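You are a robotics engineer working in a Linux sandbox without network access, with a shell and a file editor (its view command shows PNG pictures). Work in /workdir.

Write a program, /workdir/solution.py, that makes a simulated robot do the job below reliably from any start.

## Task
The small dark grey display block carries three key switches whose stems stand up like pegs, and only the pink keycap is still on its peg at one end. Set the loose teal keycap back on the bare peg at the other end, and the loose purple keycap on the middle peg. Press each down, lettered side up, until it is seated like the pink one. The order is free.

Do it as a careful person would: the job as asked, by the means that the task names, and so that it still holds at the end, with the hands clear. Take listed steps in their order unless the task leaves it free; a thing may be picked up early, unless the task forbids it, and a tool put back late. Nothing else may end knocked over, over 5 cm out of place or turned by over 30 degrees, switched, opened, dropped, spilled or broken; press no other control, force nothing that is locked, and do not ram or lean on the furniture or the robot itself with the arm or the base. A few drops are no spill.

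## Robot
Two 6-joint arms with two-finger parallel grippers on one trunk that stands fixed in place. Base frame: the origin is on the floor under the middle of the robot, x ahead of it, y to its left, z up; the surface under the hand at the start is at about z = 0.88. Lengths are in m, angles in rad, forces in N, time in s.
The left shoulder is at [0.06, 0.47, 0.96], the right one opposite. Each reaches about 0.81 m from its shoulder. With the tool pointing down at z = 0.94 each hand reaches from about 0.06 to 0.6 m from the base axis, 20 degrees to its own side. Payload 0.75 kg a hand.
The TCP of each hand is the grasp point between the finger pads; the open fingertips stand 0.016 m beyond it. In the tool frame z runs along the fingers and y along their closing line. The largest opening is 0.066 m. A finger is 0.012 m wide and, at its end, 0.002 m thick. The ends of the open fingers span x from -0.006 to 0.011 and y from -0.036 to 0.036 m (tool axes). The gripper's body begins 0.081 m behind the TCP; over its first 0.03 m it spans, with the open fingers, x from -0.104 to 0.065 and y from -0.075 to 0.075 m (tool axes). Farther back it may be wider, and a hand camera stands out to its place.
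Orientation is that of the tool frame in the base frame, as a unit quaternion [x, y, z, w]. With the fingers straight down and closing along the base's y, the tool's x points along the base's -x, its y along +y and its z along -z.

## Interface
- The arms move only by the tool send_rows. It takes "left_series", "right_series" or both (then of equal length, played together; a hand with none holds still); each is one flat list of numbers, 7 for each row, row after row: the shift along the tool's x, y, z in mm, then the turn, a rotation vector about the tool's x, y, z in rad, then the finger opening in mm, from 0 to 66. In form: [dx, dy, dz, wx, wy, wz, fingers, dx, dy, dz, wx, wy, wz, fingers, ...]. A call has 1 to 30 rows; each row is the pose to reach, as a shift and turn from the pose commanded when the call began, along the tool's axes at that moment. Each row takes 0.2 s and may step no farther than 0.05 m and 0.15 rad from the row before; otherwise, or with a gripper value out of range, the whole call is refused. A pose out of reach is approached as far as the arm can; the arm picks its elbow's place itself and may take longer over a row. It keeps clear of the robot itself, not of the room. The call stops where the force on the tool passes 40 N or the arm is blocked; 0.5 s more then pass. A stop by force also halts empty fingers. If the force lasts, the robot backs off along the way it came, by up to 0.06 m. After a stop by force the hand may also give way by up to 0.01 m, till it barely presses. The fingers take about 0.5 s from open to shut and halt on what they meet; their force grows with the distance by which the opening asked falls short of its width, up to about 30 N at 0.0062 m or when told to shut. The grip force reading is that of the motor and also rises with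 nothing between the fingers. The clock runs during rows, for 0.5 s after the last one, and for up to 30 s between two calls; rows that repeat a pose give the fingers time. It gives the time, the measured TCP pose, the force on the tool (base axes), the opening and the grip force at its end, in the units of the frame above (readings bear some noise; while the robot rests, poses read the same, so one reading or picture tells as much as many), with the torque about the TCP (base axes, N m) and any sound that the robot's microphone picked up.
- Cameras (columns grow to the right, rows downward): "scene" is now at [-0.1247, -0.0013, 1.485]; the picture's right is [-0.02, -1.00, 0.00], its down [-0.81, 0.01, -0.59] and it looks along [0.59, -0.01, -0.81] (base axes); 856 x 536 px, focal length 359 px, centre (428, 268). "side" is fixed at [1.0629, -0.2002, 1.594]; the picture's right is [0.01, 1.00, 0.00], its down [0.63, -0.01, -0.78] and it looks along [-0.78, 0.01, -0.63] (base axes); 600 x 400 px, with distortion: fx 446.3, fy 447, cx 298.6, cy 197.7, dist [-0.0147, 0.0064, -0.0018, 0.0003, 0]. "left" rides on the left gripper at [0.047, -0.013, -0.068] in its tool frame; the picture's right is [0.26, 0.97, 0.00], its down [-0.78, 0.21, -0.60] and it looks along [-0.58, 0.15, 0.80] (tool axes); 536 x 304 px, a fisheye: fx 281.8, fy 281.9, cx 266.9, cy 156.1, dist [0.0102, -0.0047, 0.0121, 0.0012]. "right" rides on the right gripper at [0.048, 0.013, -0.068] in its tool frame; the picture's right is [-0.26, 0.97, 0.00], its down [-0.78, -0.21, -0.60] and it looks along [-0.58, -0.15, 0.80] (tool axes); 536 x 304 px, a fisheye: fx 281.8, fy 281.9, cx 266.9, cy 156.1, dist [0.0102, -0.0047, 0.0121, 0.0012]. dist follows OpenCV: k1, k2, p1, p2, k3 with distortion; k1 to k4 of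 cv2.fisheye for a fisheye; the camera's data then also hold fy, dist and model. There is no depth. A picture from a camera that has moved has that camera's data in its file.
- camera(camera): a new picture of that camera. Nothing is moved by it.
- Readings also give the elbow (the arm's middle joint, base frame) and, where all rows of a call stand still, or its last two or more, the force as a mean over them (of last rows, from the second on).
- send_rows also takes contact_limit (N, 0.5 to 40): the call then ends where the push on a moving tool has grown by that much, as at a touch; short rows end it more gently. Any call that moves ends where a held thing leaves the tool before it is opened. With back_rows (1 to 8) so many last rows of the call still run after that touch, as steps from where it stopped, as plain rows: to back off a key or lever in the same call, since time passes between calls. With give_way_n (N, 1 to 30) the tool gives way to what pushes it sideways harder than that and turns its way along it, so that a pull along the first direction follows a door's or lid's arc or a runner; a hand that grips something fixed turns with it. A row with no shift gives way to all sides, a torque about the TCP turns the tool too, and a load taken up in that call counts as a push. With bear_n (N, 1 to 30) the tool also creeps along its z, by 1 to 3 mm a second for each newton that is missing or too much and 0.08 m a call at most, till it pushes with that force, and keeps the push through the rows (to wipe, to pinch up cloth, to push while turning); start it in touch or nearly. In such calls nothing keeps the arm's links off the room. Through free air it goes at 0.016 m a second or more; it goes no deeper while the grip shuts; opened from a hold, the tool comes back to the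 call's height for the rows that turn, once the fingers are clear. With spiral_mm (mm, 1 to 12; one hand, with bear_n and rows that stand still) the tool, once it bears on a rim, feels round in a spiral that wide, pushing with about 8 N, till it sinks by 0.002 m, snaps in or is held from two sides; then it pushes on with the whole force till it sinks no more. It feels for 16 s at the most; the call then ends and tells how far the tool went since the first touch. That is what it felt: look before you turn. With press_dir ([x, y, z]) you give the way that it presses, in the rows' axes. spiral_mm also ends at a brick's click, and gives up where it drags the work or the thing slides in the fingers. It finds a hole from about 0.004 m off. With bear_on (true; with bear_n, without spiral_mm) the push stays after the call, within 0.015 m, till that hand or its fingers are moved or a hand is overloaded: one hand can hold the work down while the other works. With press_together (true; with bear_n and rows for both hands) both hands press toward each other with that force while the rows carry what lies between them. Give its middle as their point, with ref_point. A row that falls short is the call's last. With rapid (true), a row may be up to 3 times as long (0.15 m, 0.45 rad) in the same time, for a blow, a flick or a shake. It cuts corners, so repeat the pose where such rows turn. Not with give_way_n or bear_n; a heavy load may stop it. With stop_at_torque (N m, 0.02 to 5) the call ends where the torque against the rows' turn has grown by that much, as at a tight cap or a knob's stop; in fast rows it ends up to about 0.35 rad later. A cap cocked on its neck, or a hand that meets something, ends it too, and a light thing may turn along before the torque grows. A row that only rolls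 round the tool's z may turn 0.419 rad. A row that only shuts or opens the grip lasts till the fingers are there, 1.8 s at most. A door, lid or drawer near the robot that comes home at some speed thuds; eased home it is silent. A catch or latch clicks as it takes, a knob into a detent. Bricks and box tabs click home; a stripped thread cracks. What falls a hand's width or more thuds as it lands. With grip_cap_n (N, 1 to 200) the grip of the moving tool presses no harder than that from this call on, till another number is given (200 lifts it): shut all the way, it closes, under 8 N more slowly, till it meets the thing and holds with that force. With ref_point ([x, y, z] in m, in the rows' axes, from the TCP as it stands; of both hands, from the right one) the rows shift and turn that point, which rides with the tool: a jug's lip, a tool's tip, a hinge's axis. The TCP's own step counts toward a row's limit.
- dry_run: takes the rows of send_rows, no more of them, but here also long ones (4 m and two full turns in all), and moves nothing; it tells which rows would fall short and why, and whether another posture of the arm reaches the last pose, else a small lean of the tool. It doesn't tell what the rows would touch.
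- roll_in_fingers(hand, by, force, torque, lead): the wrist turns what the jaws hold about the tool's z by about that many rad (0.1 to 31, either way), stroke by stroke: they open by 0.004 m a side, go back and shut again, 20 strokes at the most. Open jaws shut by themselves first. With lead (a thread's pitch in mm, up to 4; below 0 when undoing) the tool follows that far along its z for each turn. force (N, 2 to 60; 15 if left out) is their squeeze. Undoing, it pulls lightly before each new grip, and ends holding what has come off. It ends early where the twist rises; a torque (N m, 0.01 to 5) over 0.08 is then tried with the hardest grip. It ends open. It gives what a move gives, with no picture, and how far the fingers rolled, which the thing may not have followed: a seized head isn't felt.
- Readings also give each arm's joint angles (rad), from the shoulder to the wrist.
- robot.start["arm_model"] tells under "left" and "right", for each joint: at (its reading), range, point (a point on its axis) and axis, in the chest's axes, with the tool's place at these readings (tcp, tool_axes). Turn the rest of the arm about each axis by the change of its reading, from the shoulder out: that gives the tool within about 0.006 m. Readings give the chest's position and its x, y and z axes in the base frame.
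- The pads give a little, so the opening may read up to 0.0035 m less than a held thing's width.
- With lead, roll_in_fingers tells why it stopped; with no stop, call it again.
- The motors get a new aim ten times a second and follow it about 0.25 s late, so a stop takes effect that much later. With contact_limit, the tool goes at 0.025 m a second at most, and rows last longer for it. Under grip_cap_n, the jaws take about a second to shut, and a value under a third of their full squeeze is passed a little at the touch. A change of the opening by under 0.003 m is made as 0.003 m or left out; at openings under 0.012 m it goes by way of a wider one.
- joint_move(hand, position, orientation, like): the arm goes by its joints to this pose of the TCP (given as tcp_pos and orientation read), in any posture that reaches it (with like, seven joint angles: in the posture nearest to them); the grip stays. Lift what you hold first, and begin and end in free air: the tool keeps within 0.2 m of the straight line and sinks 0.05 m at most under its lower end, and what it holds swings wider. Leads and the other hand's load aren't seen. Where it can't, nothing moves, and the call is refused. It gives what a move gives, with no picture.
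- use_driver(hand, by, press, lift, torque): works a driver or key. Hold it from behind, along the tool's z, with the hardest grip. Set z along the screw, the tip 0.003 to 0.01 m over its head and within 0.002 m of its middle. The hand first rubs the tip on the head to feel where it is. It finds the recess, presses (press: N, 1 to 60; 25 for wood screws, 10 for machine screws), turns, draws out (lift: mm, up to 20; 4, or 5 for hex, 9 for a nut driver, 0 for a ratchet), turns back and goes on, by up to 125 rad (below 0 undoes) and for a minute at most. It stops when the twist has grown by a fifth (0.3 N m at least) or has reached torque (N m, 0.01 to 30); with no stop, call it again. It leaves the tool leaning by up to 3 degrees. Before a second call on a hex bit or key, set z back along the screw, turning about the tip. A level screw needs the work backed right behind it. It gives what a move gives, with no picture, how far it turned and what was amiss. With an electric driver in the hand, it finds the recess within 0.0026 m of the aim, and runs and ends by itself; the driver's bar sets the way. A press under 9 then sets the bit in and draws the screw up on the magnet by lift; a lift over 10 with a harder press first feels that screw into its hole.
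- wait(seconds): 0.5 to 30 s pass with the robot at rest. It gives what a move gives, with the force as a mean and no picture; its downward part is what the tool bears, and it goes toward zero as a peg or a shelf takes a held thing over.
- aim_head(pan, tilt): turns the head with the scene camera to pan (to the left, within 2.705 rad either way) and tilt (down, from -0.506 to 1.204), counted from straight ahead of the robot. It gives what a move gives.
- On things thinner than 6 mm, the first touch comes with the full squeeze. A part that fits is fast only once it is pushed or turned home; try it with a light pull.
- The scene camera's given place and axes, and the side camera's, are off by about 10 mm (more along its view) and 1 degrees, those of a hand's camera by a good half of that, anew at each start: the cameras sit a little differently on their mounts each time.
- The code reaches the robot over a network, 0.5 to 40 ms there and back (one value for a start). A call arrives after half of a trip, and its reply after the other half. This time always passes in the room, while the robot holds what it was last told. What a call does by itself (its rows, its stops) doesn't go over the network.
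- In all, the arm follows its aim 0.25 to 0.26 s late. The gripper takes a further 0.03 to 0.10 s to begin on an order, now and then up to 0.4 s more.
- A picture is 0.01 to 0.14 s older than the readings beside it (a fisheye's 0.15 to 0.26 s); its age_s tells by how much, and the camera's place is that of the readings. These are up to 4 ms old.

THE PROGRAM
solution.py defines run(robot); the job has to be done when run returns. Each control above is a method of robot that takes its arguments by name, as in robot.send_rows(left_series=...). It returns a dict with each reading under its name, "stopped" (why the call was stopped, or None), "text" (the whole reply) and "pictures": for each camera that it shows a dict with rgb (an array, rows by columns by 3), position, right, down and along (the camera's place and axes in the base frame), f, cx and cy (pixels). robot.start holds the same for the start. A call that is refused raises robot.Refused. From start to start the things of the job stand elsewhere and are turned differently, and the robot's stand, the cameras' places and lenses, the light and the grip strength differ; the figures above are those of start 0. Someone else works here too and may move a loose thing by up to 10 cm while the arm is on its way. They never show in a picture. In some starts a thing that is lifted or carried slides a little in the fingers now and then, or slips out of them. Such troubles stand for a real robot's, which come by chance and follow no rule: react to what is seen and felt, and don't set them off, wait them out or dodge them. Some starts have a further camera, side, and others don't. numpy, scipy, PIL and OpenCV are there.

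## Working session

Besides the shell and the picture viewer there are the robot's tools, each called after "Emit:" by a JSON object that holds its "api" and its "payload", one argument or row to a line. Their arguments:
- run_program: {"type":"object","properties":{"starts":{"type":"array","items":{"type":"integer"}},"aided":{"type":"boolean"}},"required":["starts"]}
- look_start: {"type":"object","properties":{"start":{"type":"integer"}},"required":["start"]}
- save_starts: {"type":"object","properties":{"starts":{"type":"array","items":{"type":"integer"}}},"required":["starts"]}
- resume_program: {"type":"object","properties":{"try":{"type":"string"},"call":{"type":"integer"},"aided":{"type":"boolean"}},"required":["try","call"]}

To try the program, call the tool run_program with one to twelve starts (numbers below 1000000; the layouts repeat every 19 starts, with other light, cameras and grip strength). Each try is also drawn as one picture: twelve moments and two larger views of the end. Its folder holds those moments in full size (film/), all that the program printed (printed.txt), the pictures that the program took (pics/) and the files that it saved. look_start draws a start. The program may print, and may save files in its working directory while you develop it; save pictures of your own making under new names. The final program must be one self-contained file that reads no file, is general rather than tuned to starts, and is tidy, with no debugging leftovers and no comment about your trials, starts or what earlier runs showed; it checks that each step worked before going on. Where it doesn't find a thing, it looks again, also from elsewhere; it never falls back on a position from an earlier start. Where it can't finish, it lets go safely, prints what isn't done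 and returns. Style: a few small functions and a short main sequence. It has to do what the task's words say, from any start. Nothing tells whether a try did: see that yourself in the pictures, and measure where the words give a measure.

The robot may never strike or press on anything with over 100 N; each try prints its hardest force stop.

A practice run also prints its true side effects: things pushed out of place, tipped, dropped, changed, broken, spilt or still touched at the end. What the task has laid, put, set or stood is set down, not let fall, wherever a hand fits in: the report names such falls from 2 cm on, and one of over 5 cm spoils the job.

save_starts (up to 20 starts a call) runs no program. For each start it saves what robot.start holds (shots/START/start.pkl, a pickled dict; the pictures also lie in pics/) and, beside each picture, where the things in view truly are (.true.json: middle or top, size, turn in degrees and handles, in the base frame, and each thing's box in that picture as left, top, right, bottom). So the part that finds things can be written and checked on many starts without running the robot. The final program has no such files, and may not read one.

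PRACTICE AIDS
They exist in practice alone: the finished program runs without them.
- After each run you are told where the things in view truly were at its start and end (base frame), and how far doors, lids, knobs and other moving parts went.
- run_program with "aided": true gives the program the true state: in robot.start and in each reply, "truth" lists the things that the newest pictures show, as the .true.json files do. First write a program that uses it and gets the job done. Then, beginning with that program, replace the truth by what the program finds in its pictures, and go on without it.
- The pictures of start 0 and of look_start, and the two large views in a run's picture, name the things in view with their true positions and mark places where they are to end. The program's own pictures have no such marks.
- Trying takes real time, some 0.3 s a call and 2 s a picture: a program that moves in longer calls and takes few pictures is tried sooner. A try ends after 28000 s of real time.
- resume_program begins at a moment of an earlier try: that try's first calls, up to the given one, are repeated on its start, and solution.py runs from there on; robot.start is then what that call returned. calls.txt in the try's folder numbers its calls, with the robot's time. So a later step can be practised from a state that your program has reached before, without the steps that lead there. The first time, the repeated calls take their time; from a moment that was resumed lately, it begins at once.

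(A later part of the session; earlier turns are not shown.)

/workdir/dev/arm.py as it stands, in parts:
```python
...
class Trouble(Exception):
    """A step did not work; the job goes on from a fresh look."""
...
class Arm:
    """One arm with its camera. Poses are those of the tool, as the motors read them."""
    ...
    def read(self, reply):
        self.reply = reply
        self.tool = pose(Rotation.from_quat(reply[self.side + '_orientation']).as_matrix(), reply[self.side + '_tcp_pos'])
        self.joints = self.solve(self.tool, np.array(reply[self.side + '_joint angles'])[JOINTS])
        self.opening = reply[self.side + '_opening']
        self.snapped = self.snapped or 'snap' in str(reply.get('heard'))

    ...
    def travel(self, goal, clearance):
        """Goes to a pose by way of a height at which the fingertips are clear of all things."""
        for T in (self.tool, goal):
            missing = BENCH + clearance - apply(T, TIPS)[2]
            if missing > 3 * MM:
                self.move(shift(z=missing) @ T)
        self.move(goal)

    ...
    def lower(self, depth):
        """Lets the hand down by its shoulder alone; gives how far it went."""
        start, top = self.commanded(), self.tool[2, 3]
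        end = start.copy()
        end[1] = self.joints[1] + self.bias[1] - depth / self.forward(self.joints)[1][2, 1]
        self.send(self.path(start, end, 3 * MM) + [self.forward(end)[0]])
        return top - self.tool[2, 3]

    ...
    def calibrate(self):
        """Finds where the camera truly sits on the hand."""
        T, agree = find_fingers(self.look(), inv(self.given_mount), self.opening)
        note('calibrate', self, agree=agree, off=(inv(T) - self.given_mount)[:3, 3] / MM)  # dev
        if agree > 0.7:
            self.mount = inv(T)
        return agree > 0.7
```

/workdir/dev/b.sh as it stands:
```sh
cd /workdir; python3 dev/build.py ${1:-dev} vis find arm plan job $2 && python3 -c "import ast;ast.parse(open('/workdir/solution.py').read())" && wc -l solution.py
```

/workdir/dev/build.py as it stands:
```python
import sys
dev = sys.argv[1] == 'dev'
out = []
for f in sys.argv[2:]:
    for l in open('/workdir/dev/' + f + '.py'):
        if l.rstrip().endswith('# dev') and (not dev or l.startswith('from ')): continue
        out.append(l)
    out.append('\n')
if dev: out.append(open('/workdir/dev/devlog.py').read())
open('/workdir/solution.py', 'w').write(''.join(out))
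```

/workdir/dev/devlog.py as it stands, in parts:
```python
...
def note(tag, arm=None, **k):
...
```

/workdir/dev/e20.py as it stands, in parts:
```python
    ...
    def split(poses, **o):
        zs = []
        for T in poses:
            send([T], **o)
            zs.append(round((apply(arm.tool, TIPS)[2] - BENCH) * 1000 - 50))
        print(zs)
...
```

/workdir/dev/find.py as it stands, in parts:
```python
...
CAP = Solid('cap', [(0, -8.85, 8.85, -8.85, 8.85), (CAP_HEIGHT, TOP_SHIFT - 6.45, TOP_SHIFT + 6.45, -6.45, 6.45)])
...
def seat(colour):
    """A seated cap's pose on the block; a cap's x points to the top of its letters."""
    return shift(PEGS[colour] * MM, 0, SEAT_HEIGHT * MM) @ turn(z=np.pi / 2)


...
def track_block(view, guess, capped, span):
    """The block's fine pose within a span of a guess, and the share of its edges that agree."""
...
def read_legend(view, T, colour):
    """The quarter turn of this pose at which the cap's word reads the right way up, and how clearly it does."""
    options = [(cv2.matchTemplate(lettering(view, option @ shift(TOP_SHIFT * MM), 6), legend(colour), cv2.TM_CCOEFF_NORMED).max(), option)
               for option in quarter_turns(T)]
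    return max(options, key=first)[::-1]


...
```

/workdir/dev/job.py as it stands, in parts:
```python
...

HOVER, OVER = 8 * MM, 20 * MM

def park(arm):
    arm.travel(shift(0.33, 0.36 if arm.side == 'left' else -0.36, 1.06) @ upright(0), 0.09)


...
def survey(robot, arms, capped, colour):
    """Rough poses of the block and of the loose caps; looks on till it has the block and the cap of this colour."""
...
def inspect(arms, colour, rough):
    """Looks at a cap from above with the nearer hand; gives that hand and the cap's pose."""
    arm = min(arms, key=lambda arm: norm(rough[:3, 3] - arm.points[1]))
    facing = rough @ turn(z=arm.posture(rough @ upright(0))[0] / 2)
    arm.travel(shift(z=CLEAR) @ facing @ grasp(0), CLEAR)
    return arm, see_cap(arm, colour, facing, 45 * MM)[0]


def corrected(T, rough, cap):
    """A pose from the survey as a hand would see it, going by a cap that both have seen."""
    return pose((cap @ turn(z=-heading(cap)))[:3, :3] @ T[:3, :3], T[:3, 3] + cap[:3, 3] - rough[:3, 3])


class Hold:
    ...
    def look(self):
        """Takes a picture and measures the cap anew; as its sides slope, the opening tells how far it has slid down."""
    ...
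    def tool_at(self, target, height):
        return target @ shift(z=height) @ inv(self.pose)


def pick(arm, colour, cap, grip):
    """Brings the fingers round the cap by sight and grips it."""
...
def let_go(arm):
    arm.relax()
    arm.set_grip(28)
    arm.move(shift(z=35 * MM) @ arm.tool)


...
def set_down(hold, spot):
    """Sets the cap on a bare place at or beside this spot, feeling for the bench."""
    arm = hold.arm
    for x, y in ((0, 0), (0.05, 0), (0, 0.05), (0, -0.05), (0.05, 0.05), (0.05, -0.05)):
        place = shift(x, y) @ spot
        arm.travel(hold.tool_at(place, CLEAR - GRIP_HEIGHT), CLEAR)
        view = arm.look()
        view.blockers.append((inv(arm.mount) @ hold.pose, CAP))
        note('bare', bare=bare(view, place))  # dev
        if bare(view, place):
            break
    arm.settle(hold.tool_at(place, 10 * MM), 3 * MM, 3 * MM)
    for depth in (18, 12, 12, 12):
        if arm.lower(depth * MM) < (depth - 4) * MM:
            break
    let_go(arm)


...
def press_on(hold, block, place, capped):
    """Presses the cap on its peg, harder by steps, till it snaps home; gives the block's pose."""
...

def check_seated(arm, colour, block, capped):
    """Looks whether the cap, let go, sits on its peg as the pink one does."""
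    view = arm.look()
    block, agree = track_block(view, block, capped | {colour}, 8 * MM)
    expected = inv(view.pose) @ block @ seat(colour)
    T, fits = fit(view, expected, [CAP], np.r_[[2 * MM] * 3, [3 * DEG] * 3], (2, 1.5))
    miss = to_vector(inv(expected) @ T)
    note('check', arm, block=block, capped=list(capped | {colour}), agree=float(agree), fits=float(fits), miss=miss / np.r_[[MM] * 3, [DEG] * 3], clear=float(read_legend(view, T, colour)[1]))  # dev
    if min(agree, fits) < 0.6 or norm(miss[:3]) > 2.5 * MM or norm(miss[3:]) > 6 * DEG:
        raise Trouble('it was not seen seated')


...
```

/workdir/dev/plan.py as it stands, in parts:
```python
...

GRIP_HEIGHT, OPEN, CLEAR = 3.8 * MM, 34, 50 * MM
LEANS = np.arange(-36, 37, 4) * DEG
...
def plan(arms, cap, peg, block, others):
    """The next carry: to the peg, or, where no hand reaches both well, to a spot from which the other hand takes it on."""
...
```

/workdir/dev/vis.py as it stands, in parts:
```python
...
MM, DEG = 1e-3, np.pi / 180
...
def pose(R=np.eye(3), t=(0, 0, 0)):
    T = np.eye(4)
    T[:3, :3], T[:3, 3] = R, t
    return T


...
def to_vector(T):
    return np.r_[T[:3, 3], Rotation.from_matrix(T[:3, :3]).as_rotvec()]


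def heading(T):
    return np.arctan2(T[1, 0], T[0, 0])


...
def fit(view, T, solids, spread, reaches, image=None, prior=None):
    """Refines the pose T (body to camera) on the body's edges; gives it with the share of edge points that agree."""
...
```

```bash
cd /workdir/dev; python3 - <<'E'
s=open('job.py').read()
s=s.replace("HOVER, OVER = 8 * MM, 20 * MM","HOVER, OVER = 8 * MM, 22 * MM")
s=s.replace("arm.travel(hold.tool_at(place, CLEAR - GRIP_HEIGHT), CLEAR)","arm.travel(hold.tool_at(place, CLEAR), CLEAR + 5 * MM)")
s=s.replace('''        if arm.lower(depth * MM) < (depth - 4) * MM:
            break
    let_go(arm)
''','''        if arm.lower(depth * MM) < (depth - 4) * MM:
            break
''')
i=s.index("def check_seated")
s=s[:i]+'''def seen_seated(arm, colour, block, capped):
    """Whether the cap, let go, sits on its peg as the pink one does."""
    view = arm.look()
    block, agree = track_block(view, block, capped, 8 * MM)
    expected = inv(view.pose) @ block @ seat(colour)
    T, fits = fit(view, expected, [CAP], np.r_[[2 * MM] * 3, [3 * DEG] * 3], (2, 1.5))
    miss = to_vector(inv(expected) @ T)
    note('check', arm, block=block, capped=list(capped), agree=float(agree), fits=float(fits), miss=miss / np.r_[[MM] * 3, [DEG] * 3], clear=float(read_legend(view, T, colour)[1]))  # dev
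    return min(agree, fits) > 0.6 and norm(miss[:3]) < 3 * MM and norm(miss[3:]) < 6 * DEG


def carry_cap(robot, arms, colour, capped):
    """One carry of a cap: onto its peg, or to a spot from which the other hand takes it on."""
    block, caps = survey(robot, arms, capped, colour)
    rough = caps.pop(colour)
    looker, cap = inspect(arms, colour, rough)
    seen = pose(block[:3, :3], corrected(block, rough, cap)[:3, 3])
    _, arm, source, target, grip = plan(arms, cap, seen @ seat(colour), seen, list(caps.values()))
    note('plan', side=arm.side, cost=_, lean=np.arcsin(grip[0, 2]) / DEG, yaws=np.array([heading(source), heading(target)]) / DEG, to=target[:3, 3] / MM)  # dev
    if arm is not looker:
        park(looker)
    hold = pick(arm, colour, source, grip)
    spot, arm.snapped = hold.source, False
    try:
        if target[2, 3] < seen[2, 3] + 15 * MM:
            spot = corrected(target, cap, hold.source)
        else:
            block = press_on(hold, corrected(block, rough, hold.source), inv(seen) @ target, capped)
    finally:
        if arm.snapped:
            capped.add(colour)
        elif arm.opening > 9 * MM:
            set_down(hold, spot)
        let_go(arm)
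    if arm.snapped and not seen_seated(arm, colour, block, capped):
        raise Trouble('it snapped on but was not seen seated')


def withdraw(arm):
    if arm.grip == 0:
        let_go(arm)
    park(arm)


def attempt(step, *arguments):
    """Runs a step; gives the trouble that ended it, if any."""
    try:
        step(*arguments)
    except Trouble as trouble:
        print(trouble)  # dev
        note('trouble', what=str(trouble))  # dev
        return trouble


def run(robot):
    arms, capped, troubles = [Arm(robot, 'left'), Arm(robot, 'right')], {'pink'}, {}
    for arm in arms:
        attempt(park, arm)
        arm.calibrate()
    for colour in ['teal', 'purple'] * 5:
        if colour not in capped:
            troubles[colour] = attempt(carry_cap, robot, arms, colour, capped)
            for arm in arms:
                attempt(withdraw, arm)
    for colour, trouble in troubles.items():
        if trouble or colour not in capped:
            print(f'Not done: the {colour} cap; {trouble or "it is still loose"}.')
'''
s=s.replace('''    arm = hold.arm
    arm.snapped = False
    for _ in range(4):''','''    arm = hold.arm
    for _ in range(4):''')
open('job.py','w').write(s)
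s=open('plan.py').read()
s=s.replace("3.8 * MM, 34, 50 * MM","3.8 * MM, 34, 52 * MM")
open('plan.py','w').write(s)
E
cat > res.py <<'E'
import sys,glob,re
for run in sys.argv[1:]:
    for d in sorted(glob.glob('/workdir/runs/%s_*'%run),key=lambda d:int(d.split('start')[1])):
        L=open(d+'/log.txt').read().split('\n')
        out=[]
        n={'miss':0,'aside':0}
        for l in L:
            w=l.split(' ',2)
            if len(w)<2: continue
            if w[1] in n: n[w[1]]+=1
            if w[1]=='plan':
                m=re.search(r'side: (\w)\w+, cost: ([\d.]+), lean: ([-\d.]+).*to: \[.*, ([\d.]+)\]',l); out.append('| %s:%s c%.1f l%d%s'%(w[0],m[1],float(m[2]),float(m[3]),' relay' if float(m[4])<895 else '')); n={'miss':0,'aside':0}
            if w[1] in('snapped','nosnap'):
                out.append('%s(p%d,a%d,F%s)'%(w[1],n['miss'],n['aside'],(re.search(r'force: (\d+)',l) or '  ')[1]))
            if w[1]=='check':
                m=re.search(r'agree: ([\d.]+), fits: ([\d.]+), miss: (\[.*\])',l); v=eval(m[3]); out.append('chk %s %s %.1f/%.1f'%(m[1],m[2],sum(x*x for x in v[:3])**.5,sum(x*x for x in v[3:])**.5))
            if w[1]=='trouble': out.append('TROUBLE@%s %s'%(w[0],w[2][7:70]))
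        print(d.split('/')[-1],' '.join(out))
E
sh b.sh dev
```

```text
1042 solution.py
```

Emit:
{"api": "run_program", "payload": {
  "starts": [7,9,10,11,13,14,15,16,17,18]
}}

```text
start 7: the program ran to its end; ended at 228 s after 138 calls; force stops 0; side effects: none; picture: runs/022_start7/film.png
truly, at the start (base frame, m): keycap display block middle [0.274, 0.13, 0.893], turned 83.0 degrees; keycap middle [0.38, -0.02, 0.884], turned -90.0 degrees; keycap middle [0.4, 0.2, 0.884], turned -90.0 degrees; keycap middle [0.278, 0.162, 0.911], turned 83.0 degrees; divider strip middle [0.65, 0.243, 0.881], turned -91.0 degrees; five-light frame plate middle [0.664, 0.441, 0.882], turned -91.0 degrees; number-pad switch plate middle [0.7, 0.094, 0.881], turned -89.0 degrees; aluminium offcut middle [0.502, 0.665, 0.881], turned -26.0 degrees
truly, at the end (base frame, m): keycap display block middle [0.274, 0.131, 0.893], turned 84.0 degrees; keycap middle [0.278, 0.163, 0.911], turned 84.0 degrees; yellow test key middle [0.55, -0.36, 0.915], slid to -0.0 (shut 0.0, open 0.004); green test key middle [0.55, -0.384, 0.915], slid to -0.0 (shut 0.0, open 0.004); red test key middle [0.55, -0.336, 0.915], slid to -0.0 (shut 0.0, open 0.004); blue test key middle [0.55, -0.408, 0.915], slid to -0.0 (shut 0.0, open 0.004); keycap middle [0.274, 0.131, 0.911], turned 84.0 degrees; key tester middle [0.58, -0.38, 0.894], turned -90.0 degrees; keycap middle [0.271, 0.099, 0.911], turned 84.0 degrees; key tester switch middle [0.598, -0.424, 0.908], turned to 9.0 degrees (shut 9.0, open -9.0); red-stem key switch middle [0.547, -0.515, 0.892], turned -66.0 degrees; brown-stem key switch middle [0.547, -0.547, 0.892], turned -96.0 degrees; red-stem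 key switch middle [0.585, -0.512, 0.892], turned -91.0 degrees; switch tray middle [0.565, -0.55, 0.889], turned -88.0 degrees; blue-stem key switch middle [0.546, -0.59, 0.892], turned -71.0 degrees; brown-stem key switch middle [0.584, -0.55, 0.892], turned -66.0 degrees
truly, parts that move: blue test key slides from 0 (shut) to 4 (open) mm: -0 at the start, -0 to -0 on the way, -0 at the end; yellow test key slides from 0 (shut) to 4 (open) mm: -0 at the start, -0 to -0 on the way, -0 at the end; green test key slides from 0 (shut) to 4 (open) mm: -0 at the start, -0 to -0 on the way, -0 at the end; red test key slides from 0 (shut) to 4 (open) mm: -0 at the start, -0 to -0 on the way, -0 at the end; key tester switch turns from 9 (shut) to -9 (open) degrees: 9 at the start, 9 to 9 on the way, 9 at the end

start 9: the program ran to its end; ended at 206 s after 132 calls; force stops 0; side effects: none; picture: runs/022_start9/film.png
truly, at the start (base frame, m): keycap display block middle [0.431, 0.024, 0.893], turned -54.0 degrees; keycap middle [0.38, -0.12, 0.884], turned -90.0 degrees; keycap middle [0.4, 0.1, 0.884], turned -90.0 degrees; keycap middle [0.45, -0.002, 0.911], turned -54.0 degrees
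truly, at the end (base frame, m): keycap display block middle [0.43, 0.024, 0.893], turned -54.0 degrees; red test key middle [0.55, -0.436, 0.915], slid to -0.0 (shut 0.0, open 0.004); yellow test key middle [0.55, -0.46, 0.915], slid to -0.0 (shut 0.0, open 0.004); aluminium offcut middle [0.502, 0.565, 0.881], turned -26.0 degrees; key tester middle [0.58, -0.48, 0.894], turned -90.0 degrees; keycap middle [0.411, 0.05, 0.911], turned -54.0 degrees; five-light frame plate middle [0.664, 0.34, 0.882], turned -91.0 degrees; keycap middle [0.43, 0.024, 0.911], turned -55.0 degrees; red-stem key switch middle [0.584, -0.612, 0.892], turned -91.0 degrees; brown-stem key switch middle [0.547, -0.648, 0.892], turned -96.0 degrees; keycap middle [0.449, -0.002, 0.911], turned -54.0 degrees; finished parts tray middle [0.57, 0.65, 0.89], turned -87.0 degrees; switch tray middle [0.565, -0.65, 0.889], turned -88.0 degrees; divider strip middle [0.65, 0.143, 0.881], turned -91.0 degrees; brown-stem key switch middle [0.584, -0.65, 0.892], turned -66.0 degrees; blue-stem key switch middle [0.546, -0.69, 0.892], turned -71.0 degrees
truly, parts that move: red test key slides from 0 (shut) to 4 (open) mm: -0 at the start, -0 to -0 on the way, -0 at the end; yellow test key slides from 0 (shut) to 4 (open) mm: -0 at the start, -0 to -0 on the way, -0 at the end; green test key slides from 0 (shut) to 4 (open) mm: -0 at the start, -0 to -0 on the way, -0 at the end; blue test key slides from 0 (shut) to 4 (open) mm: -0 at the start, -0 to -0 on the way, -0 at the end; key tester switch turns from 9 (shut) to -9 (open) degrees: 9 at the start, 9 to 9 on the way, 9 at the end

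start 10: the program ran to its end; ended at 359 s after 247 calls; force stops 0; side effects: none; picture: runs/022_start10/film.png
truly, at the start (base frame, m): keycap display block middle [0.256, 0.084, 0.893], turned -79.0 degrees; keycap middle [0.262, 0.053, 0.911], turned -79.0 degrees; keycap middle [0.38, -0.02, 0.884], turned -90.0 degrees; keycap middle [0.4, 0.2, 0.884], turned -90.0 degrees; red test key middle [0.55, -0.336, 0.915], slid to -0.0 (shut 0.0, open 0.004); divider strip middle [0.65, 0.243, 0.881], turned -91.0 degrees; yellow test key middle [0.55, -0.36, 0.915], slid to -0.0 (shut 0.0, open 0.004)
truly, at the end (base frame, m): keycap display block middle [0.253, 0.082, 0.893], turned -75.0 degrees; yellow test key middle [0.55, -0.36, 0.915], slid to -0.0 (shut 0.0, open 0.004); red test key middle [0.55, -0.336, 0.915], slid to -0.0 (shut 0.0, open 0.004); green test key middle [0.55, -0.384, 0.915], slid to -0.0 (shut 0.0, open 0.004); blue test key middle [0.55, -0.408, 0.915], slid to -0.0 (shut 0.0, open 0.004); key tester middle [0.58, -0.38, 0.894], turned -90.0 degrees; keycap middle [0.245, 0.113, 0.911], turned -76.0 degrees; key tester switch middle [0.598, -0.424, 0.908], turned to 9.0 degrees (shut 9.0, open -9.0); keycap middle [0.253, 0.082, 0.911], turned -75.0 degrees; switch tray middle [0.565, -0.55, 0.889], turned -88.0 degrees; keycap middle [0.261, 0.051, 0.911], turned -75.0 degrees; five-light frame plate middle [0.664, 0.44, 0.882], turned -91.0 degrees; aluminium offcut middle [0.502, 0.665, 0.881], turned -26.0 degrees; divider strip middle [0.65, 0.243, 0.881], turned -91.0 degrees; keycap tray middle [0.685, -0.56, 0.889], turned -93.0 degrees
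truly, parts that move: red test key slides from 0 (shut) to 4 (open) mm: -0 at the start, -0 to -0 on the way, -0 at the end; yellow test key slides from 0 (shut) to 4 (open) mm: -0 at the start, -0 to -0 on the way, -0 at the end; green test key slides from 0 (shut) to 4 (open) mm: -0 at the start, -0 to -0 on the way, -0 at the end; blue test key slides from 0 (shut) to 4 (open) mm: -0 at the start, -0 to -0 on the way, -0 at the end; key tester switch turns from 9 (shut) to -9 (open) degrees: 9 at the start, 9 to 9 on the way, 9 at the end
stopped in row 5 (left hand): the held thing left the tool; the commanded pose is now the measured one
stopped in row 4 (left hand): the held thing left the tool; the commanded pose is now the measured one
stopped in row 4 (left hand): the held thing left the tool; the commanded pose is now the measured one
stopped in row 27 (left hand): the held thing left the tool; the commanded pose is now the measured one

start 11: the program ran to its end; ended at 156 s after 105 calls; force stops 0; side effects: none; picture: runs/022_start11/film.png
truly, at the start (base frame, m): keycap display block middle [0.299, 0.012, 0.893], turned -21.0 degrees; keycap middle [0.329, 0.0, 0.911], turned -21.0 degrees; keycap middle [0.4, 0.2, 0.884], turned -90.0 degrees; keycap middle [0.38, -0.02, 0.884], turned -90.0 degrees; divider strip middle [0.65, 0.243, 0.881], turned -91.0 degrees; red test key middle [0.55, -0.336, 0.915], slid to -0.0 (shut 0.0, open 0.004); five-light frame plate middle [0.664, 0.44, 0.882], turned -91.0 degrees; number-pad switch plate middle [0.7, 0.094, 0.881], turned -89.0 degrees; yellow test key middle [0.55, -0.36, 0.915], slid to -0.0 (shut 0.0, open 0.004); green test key middle [0.55, -0.384, 0.915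], slid to -0.0 (shut 0.0, open 0.004)
truly, at the end (base frame, m): keycap display block middle [0.299, 0.012, 0.893], turned -22.0 degrees; yellow test key middle [0.55, -0.36, 0.915], slid to -0.0 (shut 0.0, open 0.004); green test key middle [0.55, -0.384, 0.915], slid to -0.0 (shut 0.0, open 0.004); red test key middle [0.55, -0.336, 0.915], slid to -0.0 (shut 0.0, open 0.004); blue test key middle [0.55, -0.408, 0.915], slid to -0.0 (shut 0.0, open 0.004); key tester middle [0.58, -0.38, 0.894], turned -90.0 degrees; key tester switch middle [0.598, -0.424, 0.908], turned to 9.0 degrees (shut 9.0, open -9.0); red-stem key switch middle [0.547, -0.515, 0.892], turned -66.0 degrees; brown-stem key switch middle [0.547, -0.548, 0.892], turned -96.0 degrees; red-stem key switch middle [0.585, -0.512, 0.892], turned -91.0 degrees; switch tray middle [0.565, -0.55, 0.889], turned -88.0 degrees; blue-stem key switch middle [0.546, -0.59, 0.892], turned -71.0 degrees; brown-stem key switch middle [0.584, -0.55, 0.892], turned -66.0 degrees; keycap middle [0.269, 0.024, 0.911], turned -21.0 degrees; five-light frame plate middle [0.664, 0.44, 0.882], turned -91.0 degrees; keycap middle [0.299, 0.012, 0.911], turned -22.0 degrees
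truly, parts that move: red test key slides from 0 (shut) to 4 (open) mm: -0 at the start, -0 to -0 on the way, -0 at the end; yellow test key slides from 0 (shut) to 4 (open) mm: -0 at the start, -0 to -0 on the way, -0 at the end; green test key slides from 0 (shut) to 4 (open) mm: -0 at the start, -0 to -0 on the way, -0 at the end; blue test key slides from 0 (shut) to 4 (open) mm: -0 at the start, -0 to -0 on the way, -0 at the end; key tester switch turns from 9 (shut) to -9 (open) degrees: 9 at the start, 9 to 9 on the way, 9 at the end

start 13: the program ran to its end; ended at 207 s after 125 calls; force stops 0; side effects: cap holder/cap2 tipped; picture: runs/022_start13/film.png
truly, at the start (base frame, m): keycap display block middle [0.462, 0.068, 0.893], turned -58.0 degrees; keycap middle [0.4, 0.15, 0.884], turned -90.0 degrees; keycap middle [0.38, -0.07, 0.884], turned -90.0 degrees; keycap middle [0.479, 0.041, 0.911], turned -58.0 degrees; divider strip middle [0.65, 0.193, 0.881], turned -91.0 degrees; red test key middle [0.55, -0.386, 0.915], slid to -0.0 (shut 0.0, open 0.004); number-pad switch plate middle [0.7, 0.044, 0.881], turned -89.0 degrees; five-light frame plate middle [0.664, 0.39, 0.882], turned -91.0 degrees; yellow test key middle [0.55, -0.41, 0.915], slid to -0.0 (shut 0.0, open 0.004)
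truly, at the end (base frame, m): keycap display block middle [0.462, 0.069, 0.893], turned -59.0 degrees; red test key middle [0.55, -0.386, 0.915], slid to -0.0 (shut 0.0, open 0.004); yellow test key middle [0.55, -0.41, 0.915], slid to -0.0 (shut 0.0, open 0.004); green test key middle [0.55, -0.434, 0.915], slid to -0.0 (shut 0.0, open 0.004); blue test key middle [0.55, -0.458, 0.915], slid to -0.0 (shut 0.0, open 0.004); key tester middle [0.58, -0.43, 0.894], turned -90.0 degrees; keycap middle [0.445, 0.096, 0.911], turned -58.0 degrees; key tester switch middle [0.598, -0.474, 0.908], turned to 9.0 degrees (shut 9.0, open -9.0); aluminium offcut middle [0.502, 0.615, 0.881], turned -26.0 degrees; five-light frame plate middle [0.664, 0.39, 0.882], turned -91.0 degrees; keycap middle [0.333, -0.047, 0.888], turned -32.0 degrees; brown-stem key switch middle [0.547, -0.598, 0.892], turned -96.0 degrees; switch tray middle [0.565, -0.6, 0.889], turned -88.0 degrees; keycap middle [0.478, 0.041, 0.911], turned -59.0 degrees; blue-stem key switch middle [0.546, -0.64, 0.892], turned -71.0 degrees; divider strip middle [0.65, 0.193, 0.881], turned -91.0 degrees
truly, parts that move: red test key slides from 0 (shut) to 4 (open) mm: -0 at the start, -0 to -0 on the way, -0 at the end; yellow test key slides from 0 (shut) to 4 (open) mm: -0 at the start, -0 to -0 on the way, -0 at the end; green test key slides from 0 (shut) to 4 (open) mm: -0 at the start, -0 to -0 on the way, -0 at the end; blue test key slides from 0 (shut) to 4 (open) mm: -0 at the start, -0 to -0 on the way, -0 at the end; key tester switch turns from 9 (shut) to -9 (open) degrees: 9 at the start, 9 to 9 on the way, 9 at the end
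stopped in row 15 (right hand): the held thing left the tool; the commanded pose is now the measured one
it was not seen lying lettered side up
it was not seen lying lettered side up
it was not seen lying lettered side up
it was not seen lying lettered side up
Not done: the purple cap; it was not seen lying lettered side up.

start 14: the program ran to its end; ended at 186 s after 121 calls; force stops 0; side effects: none; picture: runs/022_start14/film.png
truly, at the start (base frame, m): keycap display block middle [0.364, 0.021, 0.893], turned -38.0 degrees; keycap middle [0.4, 0.1, 0.884], turned -90.0 degrees; keycap middle [0.389, 0.001, 0.911], turned -38.0 degrees; keycap middle [0.38, -0.12, 0.884], turned -90.0 degrees; divider strip middle [0.65, 0.143, 0.881], turned -91.0 degrees; five-light frame plate middle [0.664, 0.34, 0.882], turned -91.0 degrees; number-pad switch plate middle [0.7, -0.006, 0.881], turned -89.0 degrees
truly, at the end (base frame, m): keycap display block middle [0.363, 0.022, 0.893], turned -38.0 degrees; red test key middle [0.55, -0.436, 0.915], slid to -0.0 (shut 0.0, open 0.004); yellow test key middle [0.55, -0.46, 0.915], slid to -0.0 (shut 0.0, open 0.004); green test key middle [0.55, -0.484, 0.915], slid to -0.0 (shut 0.0, open 0.004); aluminium offcut middle [0.502, 0.565, 0.881], turned -26.0 degrees; key tester middle [0.58, -0.48, 0.894], turned -90.0 degrees; keycap middle [0.338, 0.041, 0.911], turned -37.0 degrees; five-light frame plate middle [0.664, 0.34, 0.882], turned -91.0 degrees; keycap middle [0.363, 0.022, 0.911], turned -39.0 degrees; keycap middle [0.388, 0.002, 0.911], turned -38.0 degrees; red-stem key switch middle [0.584, -0.612, 0.892], turned -91.0 degrees; brown-stem key switch middle [0.547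, -0.648, 0.892], turned -96.0 degrees; switch tray middle [0.565, -0.65, 0.889], turned -88.0 degrees; finished parts tray middle [0.57, 0.65, 0.89], turned -87.0 degrees; divider strip middle [0.65, 0.143, 0.881], turned -91.0 degrees; brown-stem key switch middle [0.584, -0.65, 0.892], turned -66.0 degrees
truly, parts that move: red test key slides from 0 (shut) to 4 (open) mm: -0 at the start, -0 to -0 on the way, -0 at the end; green test key slides from 0 (shut) to 4 (open) mm: -0 at the start, -0 to -0 on the way, -0 at the end; blue test key slides from 0 (shut) to 4 (open) mm: -0 at the start, -0 to -0 on the way, -0 at the end; yellow test key slides from 0 (shut) to 4 (open) mm: -0 at the start, -0 to -0 on the way, -0 at the end; key tester switch turns from 9 (shut) to -9 (open) degrees: 9 at the start, 9 to 9 on the way, 9 at the end

start 15: the program ran to its end; ended at 265 s after 161 calls; force stops 0; side effects: none; picture: runs/022_start15/film.png
truly, at the start (base frame, m): keycap display block middle [0.438, 0.04, 0.893], turned 176.0 degrees; keycap middle [0.38, -0.12, 0.884], turned -90.0 degrees; keycap middle [0.406, 0.042, 0.911], turned 176.0 degrees; keycap middle [0.4, 0.1, 0.884], turned -90.0 degrees; red test key middle [0.55, -0.436, 0.915], slid to -0.0 (shut 0.0, open 0.004); yellow test key middle [0.55, -0.46, 0.915], slid to -0.0 (shut 0.0, open 0.004); green test key middle [0.55, -0.484, 0.915], slid to -0.0 (shut 0.0, open 0.004)
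truly, at the end (base frame, m): keycap display block middle [0.438, 0.042, 0.893], turned 177.0 degrees; red test key middle [0.55, -0.436, 0.915], slid to -0.0 (shut 0.0, open 0.004); yellow test key middle [0.55, -0.46, 0.915], slid to -0.0 (shut 0.0, open 0.004); green test key middle [0.55, -0.484, 0.915], slid to -0.0 (shut 0.0, open 0.004); blue test key middle [0.55, -0.508, 0.915], slid to -0.0 (shut 0.0, open 0.004); aluminium offcut middle [0.502, 0.565, 0.881], turned -26.0 degrees; key tester middle [0.58, -0.48, 0.894], turned -90.0 degrees; key tester switch middle [0.598, -0.524, 0.908], turned to 9.0 degrees (shut 9.0, open -9.0); five-light frame plate middle [0.664, 0.341, 0.882], turned -91.0 degrees; keycap middle [0.406, 0.043, 0.911], turned 177.0 degrees; keycap middle [0.438, 0.042, 0.911], turned 178.0 degrees; red-stem key switch middle [0.547, -0.615, 0.892], turned -66.0 degrees; keycap middle [0.47, 0.04, 0.911], turned 177.0 degrees; red-stem key switch middle [0.585, -0.612, 0.892], turned -91.0 degrees; brown-stem key switch middle [0.547, -0.647, 0.892], turned -96.0 degrees; finished parts tray middle [0.57, 0.65, 0.89], turned -87.0 degrees
truly, parts that move: red test key slides from 0 (shut) to 4 (open) mm: -0 at the start, -0 to -0 on the way, -0 at the end; yellow test key slides from 0 (shut) to 4 (open) mm: -0 at the start, -0 to -0 on the way, -0 at the end; green test key slides from 0 (shut) to 4 (open) mm: -0 at the start, -0 to -0 on the way, -0 at the end; blue test key slides from 0 (shut) to 4 (open) mm: -0 at the start, -0 to -0 on the way, -0 at the end; key tester switch turns from 9 (shut) to -9 (open) degrees: 9 at the start, 9 to 9 on the way, 9 at the end

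start 16: the program ran to its end; ended at 159 s after 102 calls; force stops 0; side effects: none; picture: runs/022_start16/film.png
truly, at the start (base frame, m): keycap display block middle [0.273, 0.003, 0.893], turned 178.0 degrees; keycap middle [0.241, 0.004, 0.911], turned 178.0 degrees; keycap middle [0.38, -0.07, 0.884], turned -90.0 degrees; keycap middle [0.4, 0.15, 0.884], turned -90.0 degrees; red test key middle [0.55, -0.386, 0.915], slid to -0.0 (shut 0.0, open 0.004); divider strip middle [0.65, 0.193, 0.881], turned -91.0 degrees
truly, at the end (base frame, m): keycap display block middle [0.274, 0.003, 0.893], turned 178.0 degrees; red test key middle [0.55, -0.386, 0.915], slid to -0.0 (shut 0.0, open 0.004); yellow test key middle [0.55, -0.41, 0.915], slid to -0.0 (shut 0.0, open 0.004); green test key middle [0.55, -0.434, 0.915], slid to -0.0 (shut 0.0, open 0.004); blue test key middle [0.55, -0.458, 0.915], slid to -0.0 (shut 0.0, open 0.004); key tester middle [0.58, -0.43, 0.894], turned -90.0 degrees; key tester switch middle [0.598, -0.474, 0.908], turned to 9.0 degrees (shut 9.0, open -9.0); aluminium offcut middle [0.502, 0.615, 0.881], turned -26.0 degrees; five-light frame plate middle [0.664, 0.39, 0.882], turned -91.0 degrees; red-stem key switch middle [0.584, -0.562, 0.892], turned -91.0 degrees; switch tray middle [0.565, -0.6, 0.889], turned -88.0 degrees; keycap middle [0.306, 0.002, 0.911], turned 178.0 degrees; keycap middle [0.274, 0.003, 0.911], turned 177.0 degrees; blue-stem key switch middle [0.546, -0.64, 0.892], turned -71.0 degrees; keycap middle [0.242, 0.004, 0.911], turned 178.0 degrees; divider strip middle [0.65, 0.193, 0.881], turned -91.0 degrees
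truly, parts that move: red test key slides from 0 (shut) to 4 (open) mm: -0 at the start, -0 to -0 on the way, -0 at the end; green test key slides from 0 (shut) to 4 (open) mm: -0 at the start, -0 to -0 on the way, -0 at the end; blue test key slides from 0 (shut) to 4 (open) mm: -0 at the start, -0 to -0 on the way, -0 at the end; yellow test key slides from 0 (shut) to 4 (open) mm: -0 at the start, -0 to -0 on the way, -0 at the end; key tester switch turns from 9 (shut) to -9 (open) degrees: 9 at the start, 9 to 9 on the way, 9 at the end

start 17: the program ran to its end; ended at 434 s after 242 calls; force stops 3, the hardest at 40 N; side effects: none; picture: runs/022_start17/film.png
truly, at the start (base frame, m): keycap display block middle [0.353, 0.072, 0.893], turned -88.0 degrees; keycap middle [0.354, 0.04, 0.911], turned -88.0 degrees; keycap middle [0.4, 0.2, 0.884], turned -90.0 degrees; keycap middle [0.38, -0.02, 0.884], turned -90.0 degrees; divider strip middle [0.65, 0.243, 0.881], turned -91.0 degrees; five-light frame plate middle [0.664, 0.44, 0.882], turned -91.0 degrees; number-pad switch plate middle [0.7, 0.094, 0.881], turned -89.0 degrees; red test key middle [0.55, -0.336, 0.915], slid to -0.0 (shut 0.0, open 0.004); yellow test key middle [0.55, -0.36, 0.915], slid to -0.0 (shut 0.0, open 0.004)
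truly, at the end (base frame, m): keycap display block middle [0.353, 0.072, 0.893], turned -88.0 degrees; yellow test key middle [0.55, -0.36, 0.915], slid to -0.0 (shut 0.0, open 0.004); red test key middle [0.55, -0.336, 0.915], slid to -0.0 (shut 0.0, open 0.004); green test key middle [0.55, -0.384, 0.915], slid to -0.0 (shut 0.0, open 0.004); blue test key middle [0.55, -0.408, 0.915], slid to -0.0 (shut 0.0, open 0.004); keycap middle [0.352, 0.104, 0.911], turned -88.0 degrees; key tester middle [0.58, -0.38, 0.894], turned -90.0 degrees; key tester switch middle [0.598, -0.424, 0.908], turned to 9.0 degrees (shut 9.0, open -9.0); red-stem key switch middle [0.547, -0.515, 0.892], turned -66.0 degrees; brown-stem key switch middle [0.547, -0.548, 0.892], turned -96.0 degrees; red-stem key switch middle [0.585, -0.512, 0.892], turned -91.0 degrees; keycap middle [0.354, 0.04, 0.911], turned -88.0 degrees; switch tray middle [0.565, -0.55, 0.889], turned -88.0 degrees; brown-stem key switch middle [0.584, -0.55, 0.892], turned -66.0 degrees; five-light frame plate middle [0.664, 0.44, 0.882], turned -91.0 degrees; blue-stem key switch middle [0.585, -0.587, 0.892], turned -69.0 degrees
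truly, parts that move: red test key slides from 0 (shut) to 4 (open) mm: -0 at the start, -0 to -0 on the way, -0 at the end; yellow test key slides from 0 (shut) to 4 (open) mm: -0 at the start, -0 to -0 on the way, -0 at the end; blue test key slides from 0 (shut) to 4 (open) mm: -0 at the start, -0 to -0 on the way, -0 at the end; green test key slides from 0 (shut) to 4 (open) mm: -0 at the start, -0 to -0 on the way, -0 at the end; key tester switch turns from 9 (shut) to -9 (open) degrees: 9 at the start, 9 to 9 on the way, 9 at the end
the fingers did not come to lie round it
the fingers did not come to lie round it
stopped in row 4 (right hand): the force on the tool passed its limit at 40 N (the readings are from after the stop); the commanded pose is now the measured one
stopped in row 3 (left hand): the force on the tool passed its limit at 40 N (the readings are from after the stop); the commanded pose is now the measured one
stopped in row 5 (right hand): the force on the tool passed its limit at 40 N (the readings are from after the stop); the commanded pose is now the measured one
Not done: the purple cap; stopped in row 5 (right hand): the force on the tool passed its limit at 40 N (the readings are from after the stop); the commanded pose is now the measured one.

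start 18: the program ran to its end; ended at 152 s after 97 calls; force stops 0; side effects: none; picture: runs/022_start18/film.png
truly, at the start (base frame, m): keycap display block middle [0.346, 0.124, 0.893], turned -69.0 degrees; keycap middle [0.38, -0.02, 0.884], turned -90.0 degrees; keycap middle [0.357, 0.094, 0.911], turned -69.0 degrees; keycap middle [0.4, 0.2, 0.884], turned -90.0 degrees; divider strip middle [0.65, 0.243, 0.881], turned -91.0 degrees; five-light frame plate middle [0.664, 0.44, 0.882], turned -91.0 degrees; number-pad switch plate middle [0.7, 0.094, 0.881], turned -89.0 degrees; green test key middle [0.55, -0.384, 0.915], slid to -0.0 (shut 0.0, open 0.004)
truly, at the end (base frame, m): keycap display block middle [0.346, 0.124, 0.893], turned -69.0 degrees; keycap middle [0.334, 0.154, 0.911], turned -69.0 degrees; yellow test key middle [0.55, -0.36, 0.915], slid to -0.0 (shut 0.0, open 0.004); green test key middle [0.55, -0.384, 0.915], slid to -0.0 (shut 0.0, open 0.004); red test key middle [0.55, -0.336, 0.915], slid to -0.0 (shut 0.0, open 0.004); blue test key middle [0.55, -0.408, 0.915], slid to -0.0 (shut 0.0, open 0.004); keycap middle [0.346, 0.124, 0.911], turned -69.0 degrees; key tester middle [0.58, -0.38, 0.894], turned -90.0 degrees; keycap middle [0.357, 0.094, 0.911], turned -69.0 degrees; key tester switch middle [0.598, -0.424, 0.908], turned to 9.0 degrees (shut 9.0, open -9.0); red-stem key switch middle [0.547, -0.515, 0.892], turned -66.0 degrees; brown-stem key switch middle [0.547, -0.548, 0.892], turned -96.0 degrees; red-stem key switch middle [0.585, -0.512, 0.892], turned -91.0 degrees; switch tray middle [0.565, -0.55, 0.889], turned -88.0 degrees; brown-stem key switch middle [0.584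, -0.55, 0.892], turned -66.0 degrees; five-light frame plate middle [0.664, 0.44, 0.882], turned -91.0 degrees
truly, parts that move: green test key slides from 0 (shut) to 4 (open) mm: -0 at the start, -0 to -0 on the way, -0 at the end; key tester switch turns from 9 (shut) to -9 (open) degrees: 9 at the start, 9 to 9 on the way, 9 at the end; yellow test key slides from 0 (shut) to 4 (open) mm: -0 at the start, -0 to -0 on the way, -0 at the end; red test key slides from 0 (shut) to 4 (open) mm: -0 at the start, -0 to -0 on the way, -0 at the end; blue test key slides from 0 (shut) to 4 (open) mm: -0 at the start, -0 to -0 on the way, -0 at the end
```

```bash
cd /workdir/dev; python3 res.py 022
```

```text
022_start7 | 11:l c1.0 l0 snapped(p3,a2,F10) chk 0.89 0.91 0.2/0.8 | 73:l c2.6 l-12 snapped(p8,a3,F10) chk 0.93 0.81 0.5/0.8
022_start9 | 10:l c1.0 l0 snapped(p3,a6,F10) chk 0.9 0.89 0.3/0.4 | 111:r c4.3 l20 snapped(p5,a2,F10) chk 0.89 0.91 1.0/1.5
022_start10 | 11:l c0.4 l0 TROUBLE@53 stopped in row 5 (left hand): the held thing left the tool; the | 62:r c2.1 l8 snapped(p4,a2,F10) chk 0.88 0.87 1.5/0.9 | 134:l c0.7 l0 TROUBLE@169 stopped in row 4 (left hand): the held thing left the tool; the | 177:l c0.7 l0 TROUBLE@209 stopped in row 4 (left hand): the held thing left the tool; the | 217:l c0.7 l0 TROUBLE@259 stopped in row 27 (left hand): the held thing left the tool; th | 267:l c9.5 l-4 snapped(p5,a2,F10) chk 0.74 0.86 1.0/3.7
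022_start11 | 10:l c1.0 l0 snapped(p3,a3,F10) chk 0.87 0.91 0.1/0.5 | 81:r c0.2 l0 snapped(p4,a2,F10) chk 0.82 0.84 2.2/2.2
022_start13 | 10:l c0.4 l0 snapped(p4,a3,F10) chk 0.96 0.97 0.5/1.1 | 92:r c0.4 l4 relay TROUBLE@120 stopped in row 15 (right hand): the held thing left the tool; t TROUBLE@131 it was not seen lying lettered side up} TROUBLE@139 it was not seen lying lettered side up} TROUBLE@147 it was not seen lying lettered side up} TROUBLE@155 it was not seen lying lettered side up}
022_start14 | 10:l c0.8 l0 snapped(p4,a3,F10) chk 0.88 0.93 0.4/0.9 | 88:r c0.8 l8 snapped(p5,a3,F10) chk 0.9 0.95 1.9/1.3
022_start15 | 10:l c3.5 l16 snapped(p4,a4,F10) chk 0.84 0.9 1.0/1.2 | 96:r c0.1 l0 relay | 151:l c1.6 l12 snapped(p4,a2,F10) chk 0.86 0.93 0.2/0.5
022_start16 | 10:l c0.1 l0 snapped(p3,a4,F10) chk 0.85 0.94 0.1/0.6 | 85:r c1.0 l0 snapped(p3,a2,F10) chk 0.73 0.87 0.8/1.1
022_start17 | 11:l c0.2 l0 snapped(p3,a7,F10) chk 0.86 0.8 0.7/1.3 | 124:l c1.7 l8 TROUBLE@214 the fingers did not come to lie round it} | 224:l c1.9 l8 TROUBLE@316 the fingers did not come to lie round it} | 326:l c1.8 l8 TROUBLE@329 stopped in row 4 (right hand): the force on the tool passed its | 338:l c2.1 l8 TROUBLE@346 stopped in row 3 (left hand): the force on the tool passed its  | 356:l c1.9 l8 TROUBLE@359 stopped in row 5 (right hand): the force on the tool passed its
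022_start18 | 10:l c0.4 l0 snapped(p3,a2,F10) chk 0.94 0.97 0.9/0.4 | 71:l c1.7 l8 snapped(p3,a2,F10) chk 0.89 0.89 1.3/0.9
```

```bash
cd /workdir; grep -v "look\|settle" runs/022_start10/log.txt | grep -B7 -A1 "left the tool" | grep -v trouble | cut -c1-190; echo; grep -v "look\|settle" runs/022_start13/log.txt | grep -B7 -A3 "left the tool" | cut -c1-190
```

```text
39 send l t46.6 p[405.2, 196.5, 950.0] lag[-0.6, 0.1, -13.8] F[0.1, -0.1, -8.2] op14.5 g13.9  
40 send l t49.7 p[254.1, 110.9, 947.3] lag[0.4, -0.1, -3.4] F[0.6, 0.8, -2.6] op14.5 g13.6  
42 held {like: 0.95, op: 14.5, d: [1.01, 0.0, 0.01, -1.11, -0.57, 0.51]}
43 sight {agree: 0.84, b: [253.14, 78.57, 879.91]}
44 aside {aside: 1.67, miss: [1.35, -1.01, 21.4, 0.01, -1.16, 5.58]}
45 send l t53.9 p[254.8, 109.5, 934.1] lag[0.7, -0.3, -0.6] F[1.3, -2.8, 0.4] op14.5 g14.3  
47 send l t55.6 p[254.1, 110.7, 933.4] lag[0.5, 0.8, -1.2] F[1.5, -2.7, 0.6] op14.5 g13.9  
49 send l t57.5 p[252.2, 110.3, 932.9] lag[0.0, 0.0, 0.0] F[-2.4, 2.3, -1.4] op0.0 g11.7 stopped in row 5 (left hand): the held thing left the tool; the commanded pose is now the measured on
50 send l t58.3 p[252.2, 110.3, 932.9] lag[0.1, 0.3, -0.9] F[-2.4, 2.7, -4.0] op0.0 g12.1  
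51 send l t59.6 p[251.9, 109.9, 932.9] lag[-0.2, -0.1, -0.9] F[2.9, -7.0, 1.9] op28.1 g0.1  
52 send l t60.8 p[251.2, 110.2, 971.9] lag[-0.8, 0.6, -11.5] F[0.9, 0.8, -8.7] op28.1 g0.0  
54 send l t61.8 p[251.1, 109.9, 988.3] lag[0.1, -0.6, -12.4] F[0.0, 1.2, -9.5] op28.1 g0.2  
--
155 send l t174.4 p[386.2, 123.6, 899.7] lag[-0.9, -1.4, -1.0] F[-3.3, 2.2, -0.4] op34.0 g0.2  
158 cap {agree: 0.92, clear: 0.86, v: [383.19, 126.41, 880.16, -2.7, -0.07, 146.59]}
159 miss {miss: [0.07, -0.3, 0.51, -0.11, 0.17, -0.21]}
160 send l t178.5 p[386.5, 123.7, 899.7] lag[-0.6, -1.3, -1.0] F[2.8, -3.5, 2.1] op14.6 g5.9  {grip_cap_n: 5}
161 send l t179.6 p[386.5, 123.7, 899.7] lag[-0.6, -1.3, -1.0] F[2.2, -2.7, 2.0] op14.5 g9.2  {grip_cap_n: 10}
162 send l t180.8 p[386.4, 123.7, 899.6] lag[-0.7, -1.3, -1.1] F[2.3, -3.1, 1.6] op14.3 g13.7  {grip_cap_n: 15}
164 held {like: 0.96, op: 14.3, d: [-0.12, 0.01, 0.0, -0.53, 0.02, -0.15]}
165 send l t183.6 p[385.6, 123.5, 933.8] lag[0.0, 0.0, 0.0] F[-0.9, 1.9, -0.7] op0.0 g19.3 stopped in row 4 (left hand): the held thing left the tool; the commanded pose is now the measured 
166 send l t184.3 p[385.6, 123.5, 933.8] lag[-0.7, -1.2, -1.2] F[1.1, -1.1, -0.3] op0.0 g19.0  
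167 send l t185.7 p[385.6, 123.6, 933.8] lag[-0.7, -1.1, -1.2] F[0.4, -0.5, 0.2] op28.1 g0.0  
168 send l t186.8 p[385.0, 123.5, 970.5] lag[-0.6, -0.1, -16.0] F[-0.7, -0.3, -8.8] op28.1 g0.1  
170 send l t187.7 p[385.1, 123.6, 987.5] lag[0.5, -0.3, -15.5] F[2.0, -1.7, -7.1] op28.1 g0.1  
--
195 send l t215.4 p[387.1, 123.2, 899.8] lag[0.1, 0.6, 0.4] F[-8.5, 9.2, -2.1] op34.0 g0.1  
198 cap {agree: 0.91, clear: 0.84, v: [382.36, 125.17, 880.38, -2.31, 0.16, 146.32]}
199 miss {miss: [1.17, 1.04, 0.43, 0.07, -0.2, -0.19]}
200 send l t219.5 p[387.5, 123.0, 900.0] lag[0.5, 0.4, 0.6] F[-0.8, 0.2, 2.7] op14.8 g4.6  {grip_cap_n: 5}
201 send l t220.6 p[387.6, 123.0, 900.0] lag[0.6, 0.4, 0.6] F[3.5, -4.3, 3.9] op14.5 g8.5  {grip_cap_n: 10}
202 send l t221.8 p[387.6, 122.9, 900.0] lag[0.6, 0.3, 0.6] F[3.4, -3.5, 4.2] op14.3 g13.9  {grip_cap_n: 15}
204 held {like: 0.96, op: 14.3, d: [0.33, 0.01, -0.0, -0.33, -0.44, -0.21]}
205 send l t224.7 p[386.8, 123.6, 939.8] lag[0.0, 0.0, 0.0] F[2.3, -1.2, 0.5] op0.0 g13.6 stopped in row 4 (left hand): the held thing left the tool; the commanded pose is now the measured o
206 send l t225.4 p[386.8, 123.6, 939.8] lag[-0.4, 0.2, 0.2] F[-2.4, 2.8, -1.1] op0.0 g13.7  
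207 send l t226.7 p[386.8, 123.5, 939.9] lag[-0.4, 0.1, 0.3] F[-2.0, 2.7, -0.4] op28.1 g0.0  
208 send l t227.8 p[385.2, 124.3, 978.7] lag[-1.4, 0.7, -14.0] F[-0.4, 0.6, -8.3] op28.1 g0.0  
210 send l t228.8 p[384.6, 125.3, 984.2] lag[-0.4, 0.8, -14.4] F[0.1, 0.6, -8.6] op28.1 g0.1  
--
247 cap {agree: 0.89, clear: 0.87, v: [383.11, 125.34, 880.18, -2.42, -0.64, 146.08]}
248 miss {miss: [0.14, 0.58, 0.75, -0.61, -0.44, 0.09]}
249 send l t267.1 p[387.0, 123.4, 900.1] lag[0.3, 0.1, 1.1] F[-0.9, 1.0, 0.7] op14.8 g3.8  {grip_cap_n: 5}
250 send l t268.2 p[387.0, 123.4, 900.2] lag[0.3, 0.1, 1.2] F[3.3, -2.5, 2.0] op14.5 g8.3  {grip_cap_n: 10}
251 send l t269.4 p[387.1, 123.4, 900.2] lag[0.4, 0.1, 1.2] F[2.6, -2.0, 2.5] op14.3 g14.1  {grip_cap_n: 15}
253 held {like: 0.97, op: 14.3, d: [0.14, 0.01, 0.01, -2.21, -0.15, 0.18]}
254 send l t271.9 p[385.1, 123.7, 951.5] lag[-2.6, 1.0, -13.5] F[-0.2, 0.3, -8.3] op14.3 g14.5  
255 send l t278.8 p[243.1, 109.0, 952.7] lag[0.0, 0.0, 0.0] F[-1.4, 2.4, -0.4] op0.0 g18.7 stopped in row 27 (left hand): the held thing left the tool; the commanded pose is now the measured
256 send l t279.5 p[243.2, 108.9, 952.7] lag[-0.3, 0.0, 0.6] F[-1.1, 2.9, -0.5] op0.0 g18.7  
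257 send l t280.8 p[243.3, 108.9, 952.8] lag[-0.2, 0.0, 0.7] F[-3.2, 3.6, -0.2] op28.1 g0.0  
258 send l t282.0 p[242.6, 109.8, 992.4] lag[-0.5, 0.6, -10.8] F[-0.6, -1.4, -7.3] op28.1 g0.0  
260 send l t288.6 p[320.8, 337.6, 1055.1] lag[0.6, -1.0, -7.7] F[-1.3, -0.8, -8.3] op28.1 g0.0  

111 cap {agree: 0.92, clear: 0.88, v: [378.94, -67.84, 877.89, -0.15, -2.46, 0.51]}
112 miss {miss: [-0.03, -0.59, -0.28, -0.43, 0.51, 0.05]}
113 send r t123.2 p[383.6, -67.0, 896.3] lag[0.1, 0.8, -2.1] F[7.3, 10.9, 3.8] op15.8 g4.7  {grip_cap_n: 5}
114 send r t124.3 p[383.7, -67.1, 896.3] lag[0.2, 0.7, -2.1] F[-1.6, -1.6, -1.0] op15.6 g9.7  {grip_cap_n: 10}
115 send r t125.4 p[383.0, -67.6, 896.4] lag[-0.5, 0.2, -2.0] F[2.6, 3.6, 1.2] op15.6 g12.1  {grip_cap_n: 15}
117 held {like: 0.99, op: 15.6, d: [-0.05, -0.05, 0.02, 2.34, 0.1, 0.03]}
118 send r t127.9 p[381.4, -66.7, 954.4] lag[-1.7, 0.5, -17.1] F[-0.3, -0.5, -8.2] op15.6 g12.9  
119 send r t131.7 p[377.9, -4.1, 949.9] lag[0.0, 0.0, 0.0] F[10.2, 16.4, 6.1] op0.0 g5.6 stopped in row 15 (right hand): the held thing left the tool; the commanded pose is now the measured 
120 trouble {what: stopped in row 15 (right hand): the held thing left the tool; the commanded pose is now the measured one}
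121 send l t132.7 p[327.9, 361.9, 1056.4] lag[-4.6, 3.3, -3.2] F[-11.7, 5.4, -6.4] op28.1 g0.0  
122 send r t133.4 p[377.6, -4.6, 950.2] lag[-1.1, -0.5, -1.7] F[-9.6, -14.3, -7.4] op0.0 g5.4  
123 send r t134.7 p[378.0, -4.2, 946.3] lag[-0.7, -0.1, -5.6] F[12.9, 20.7, 3.3] op28.1 g0.1  
```

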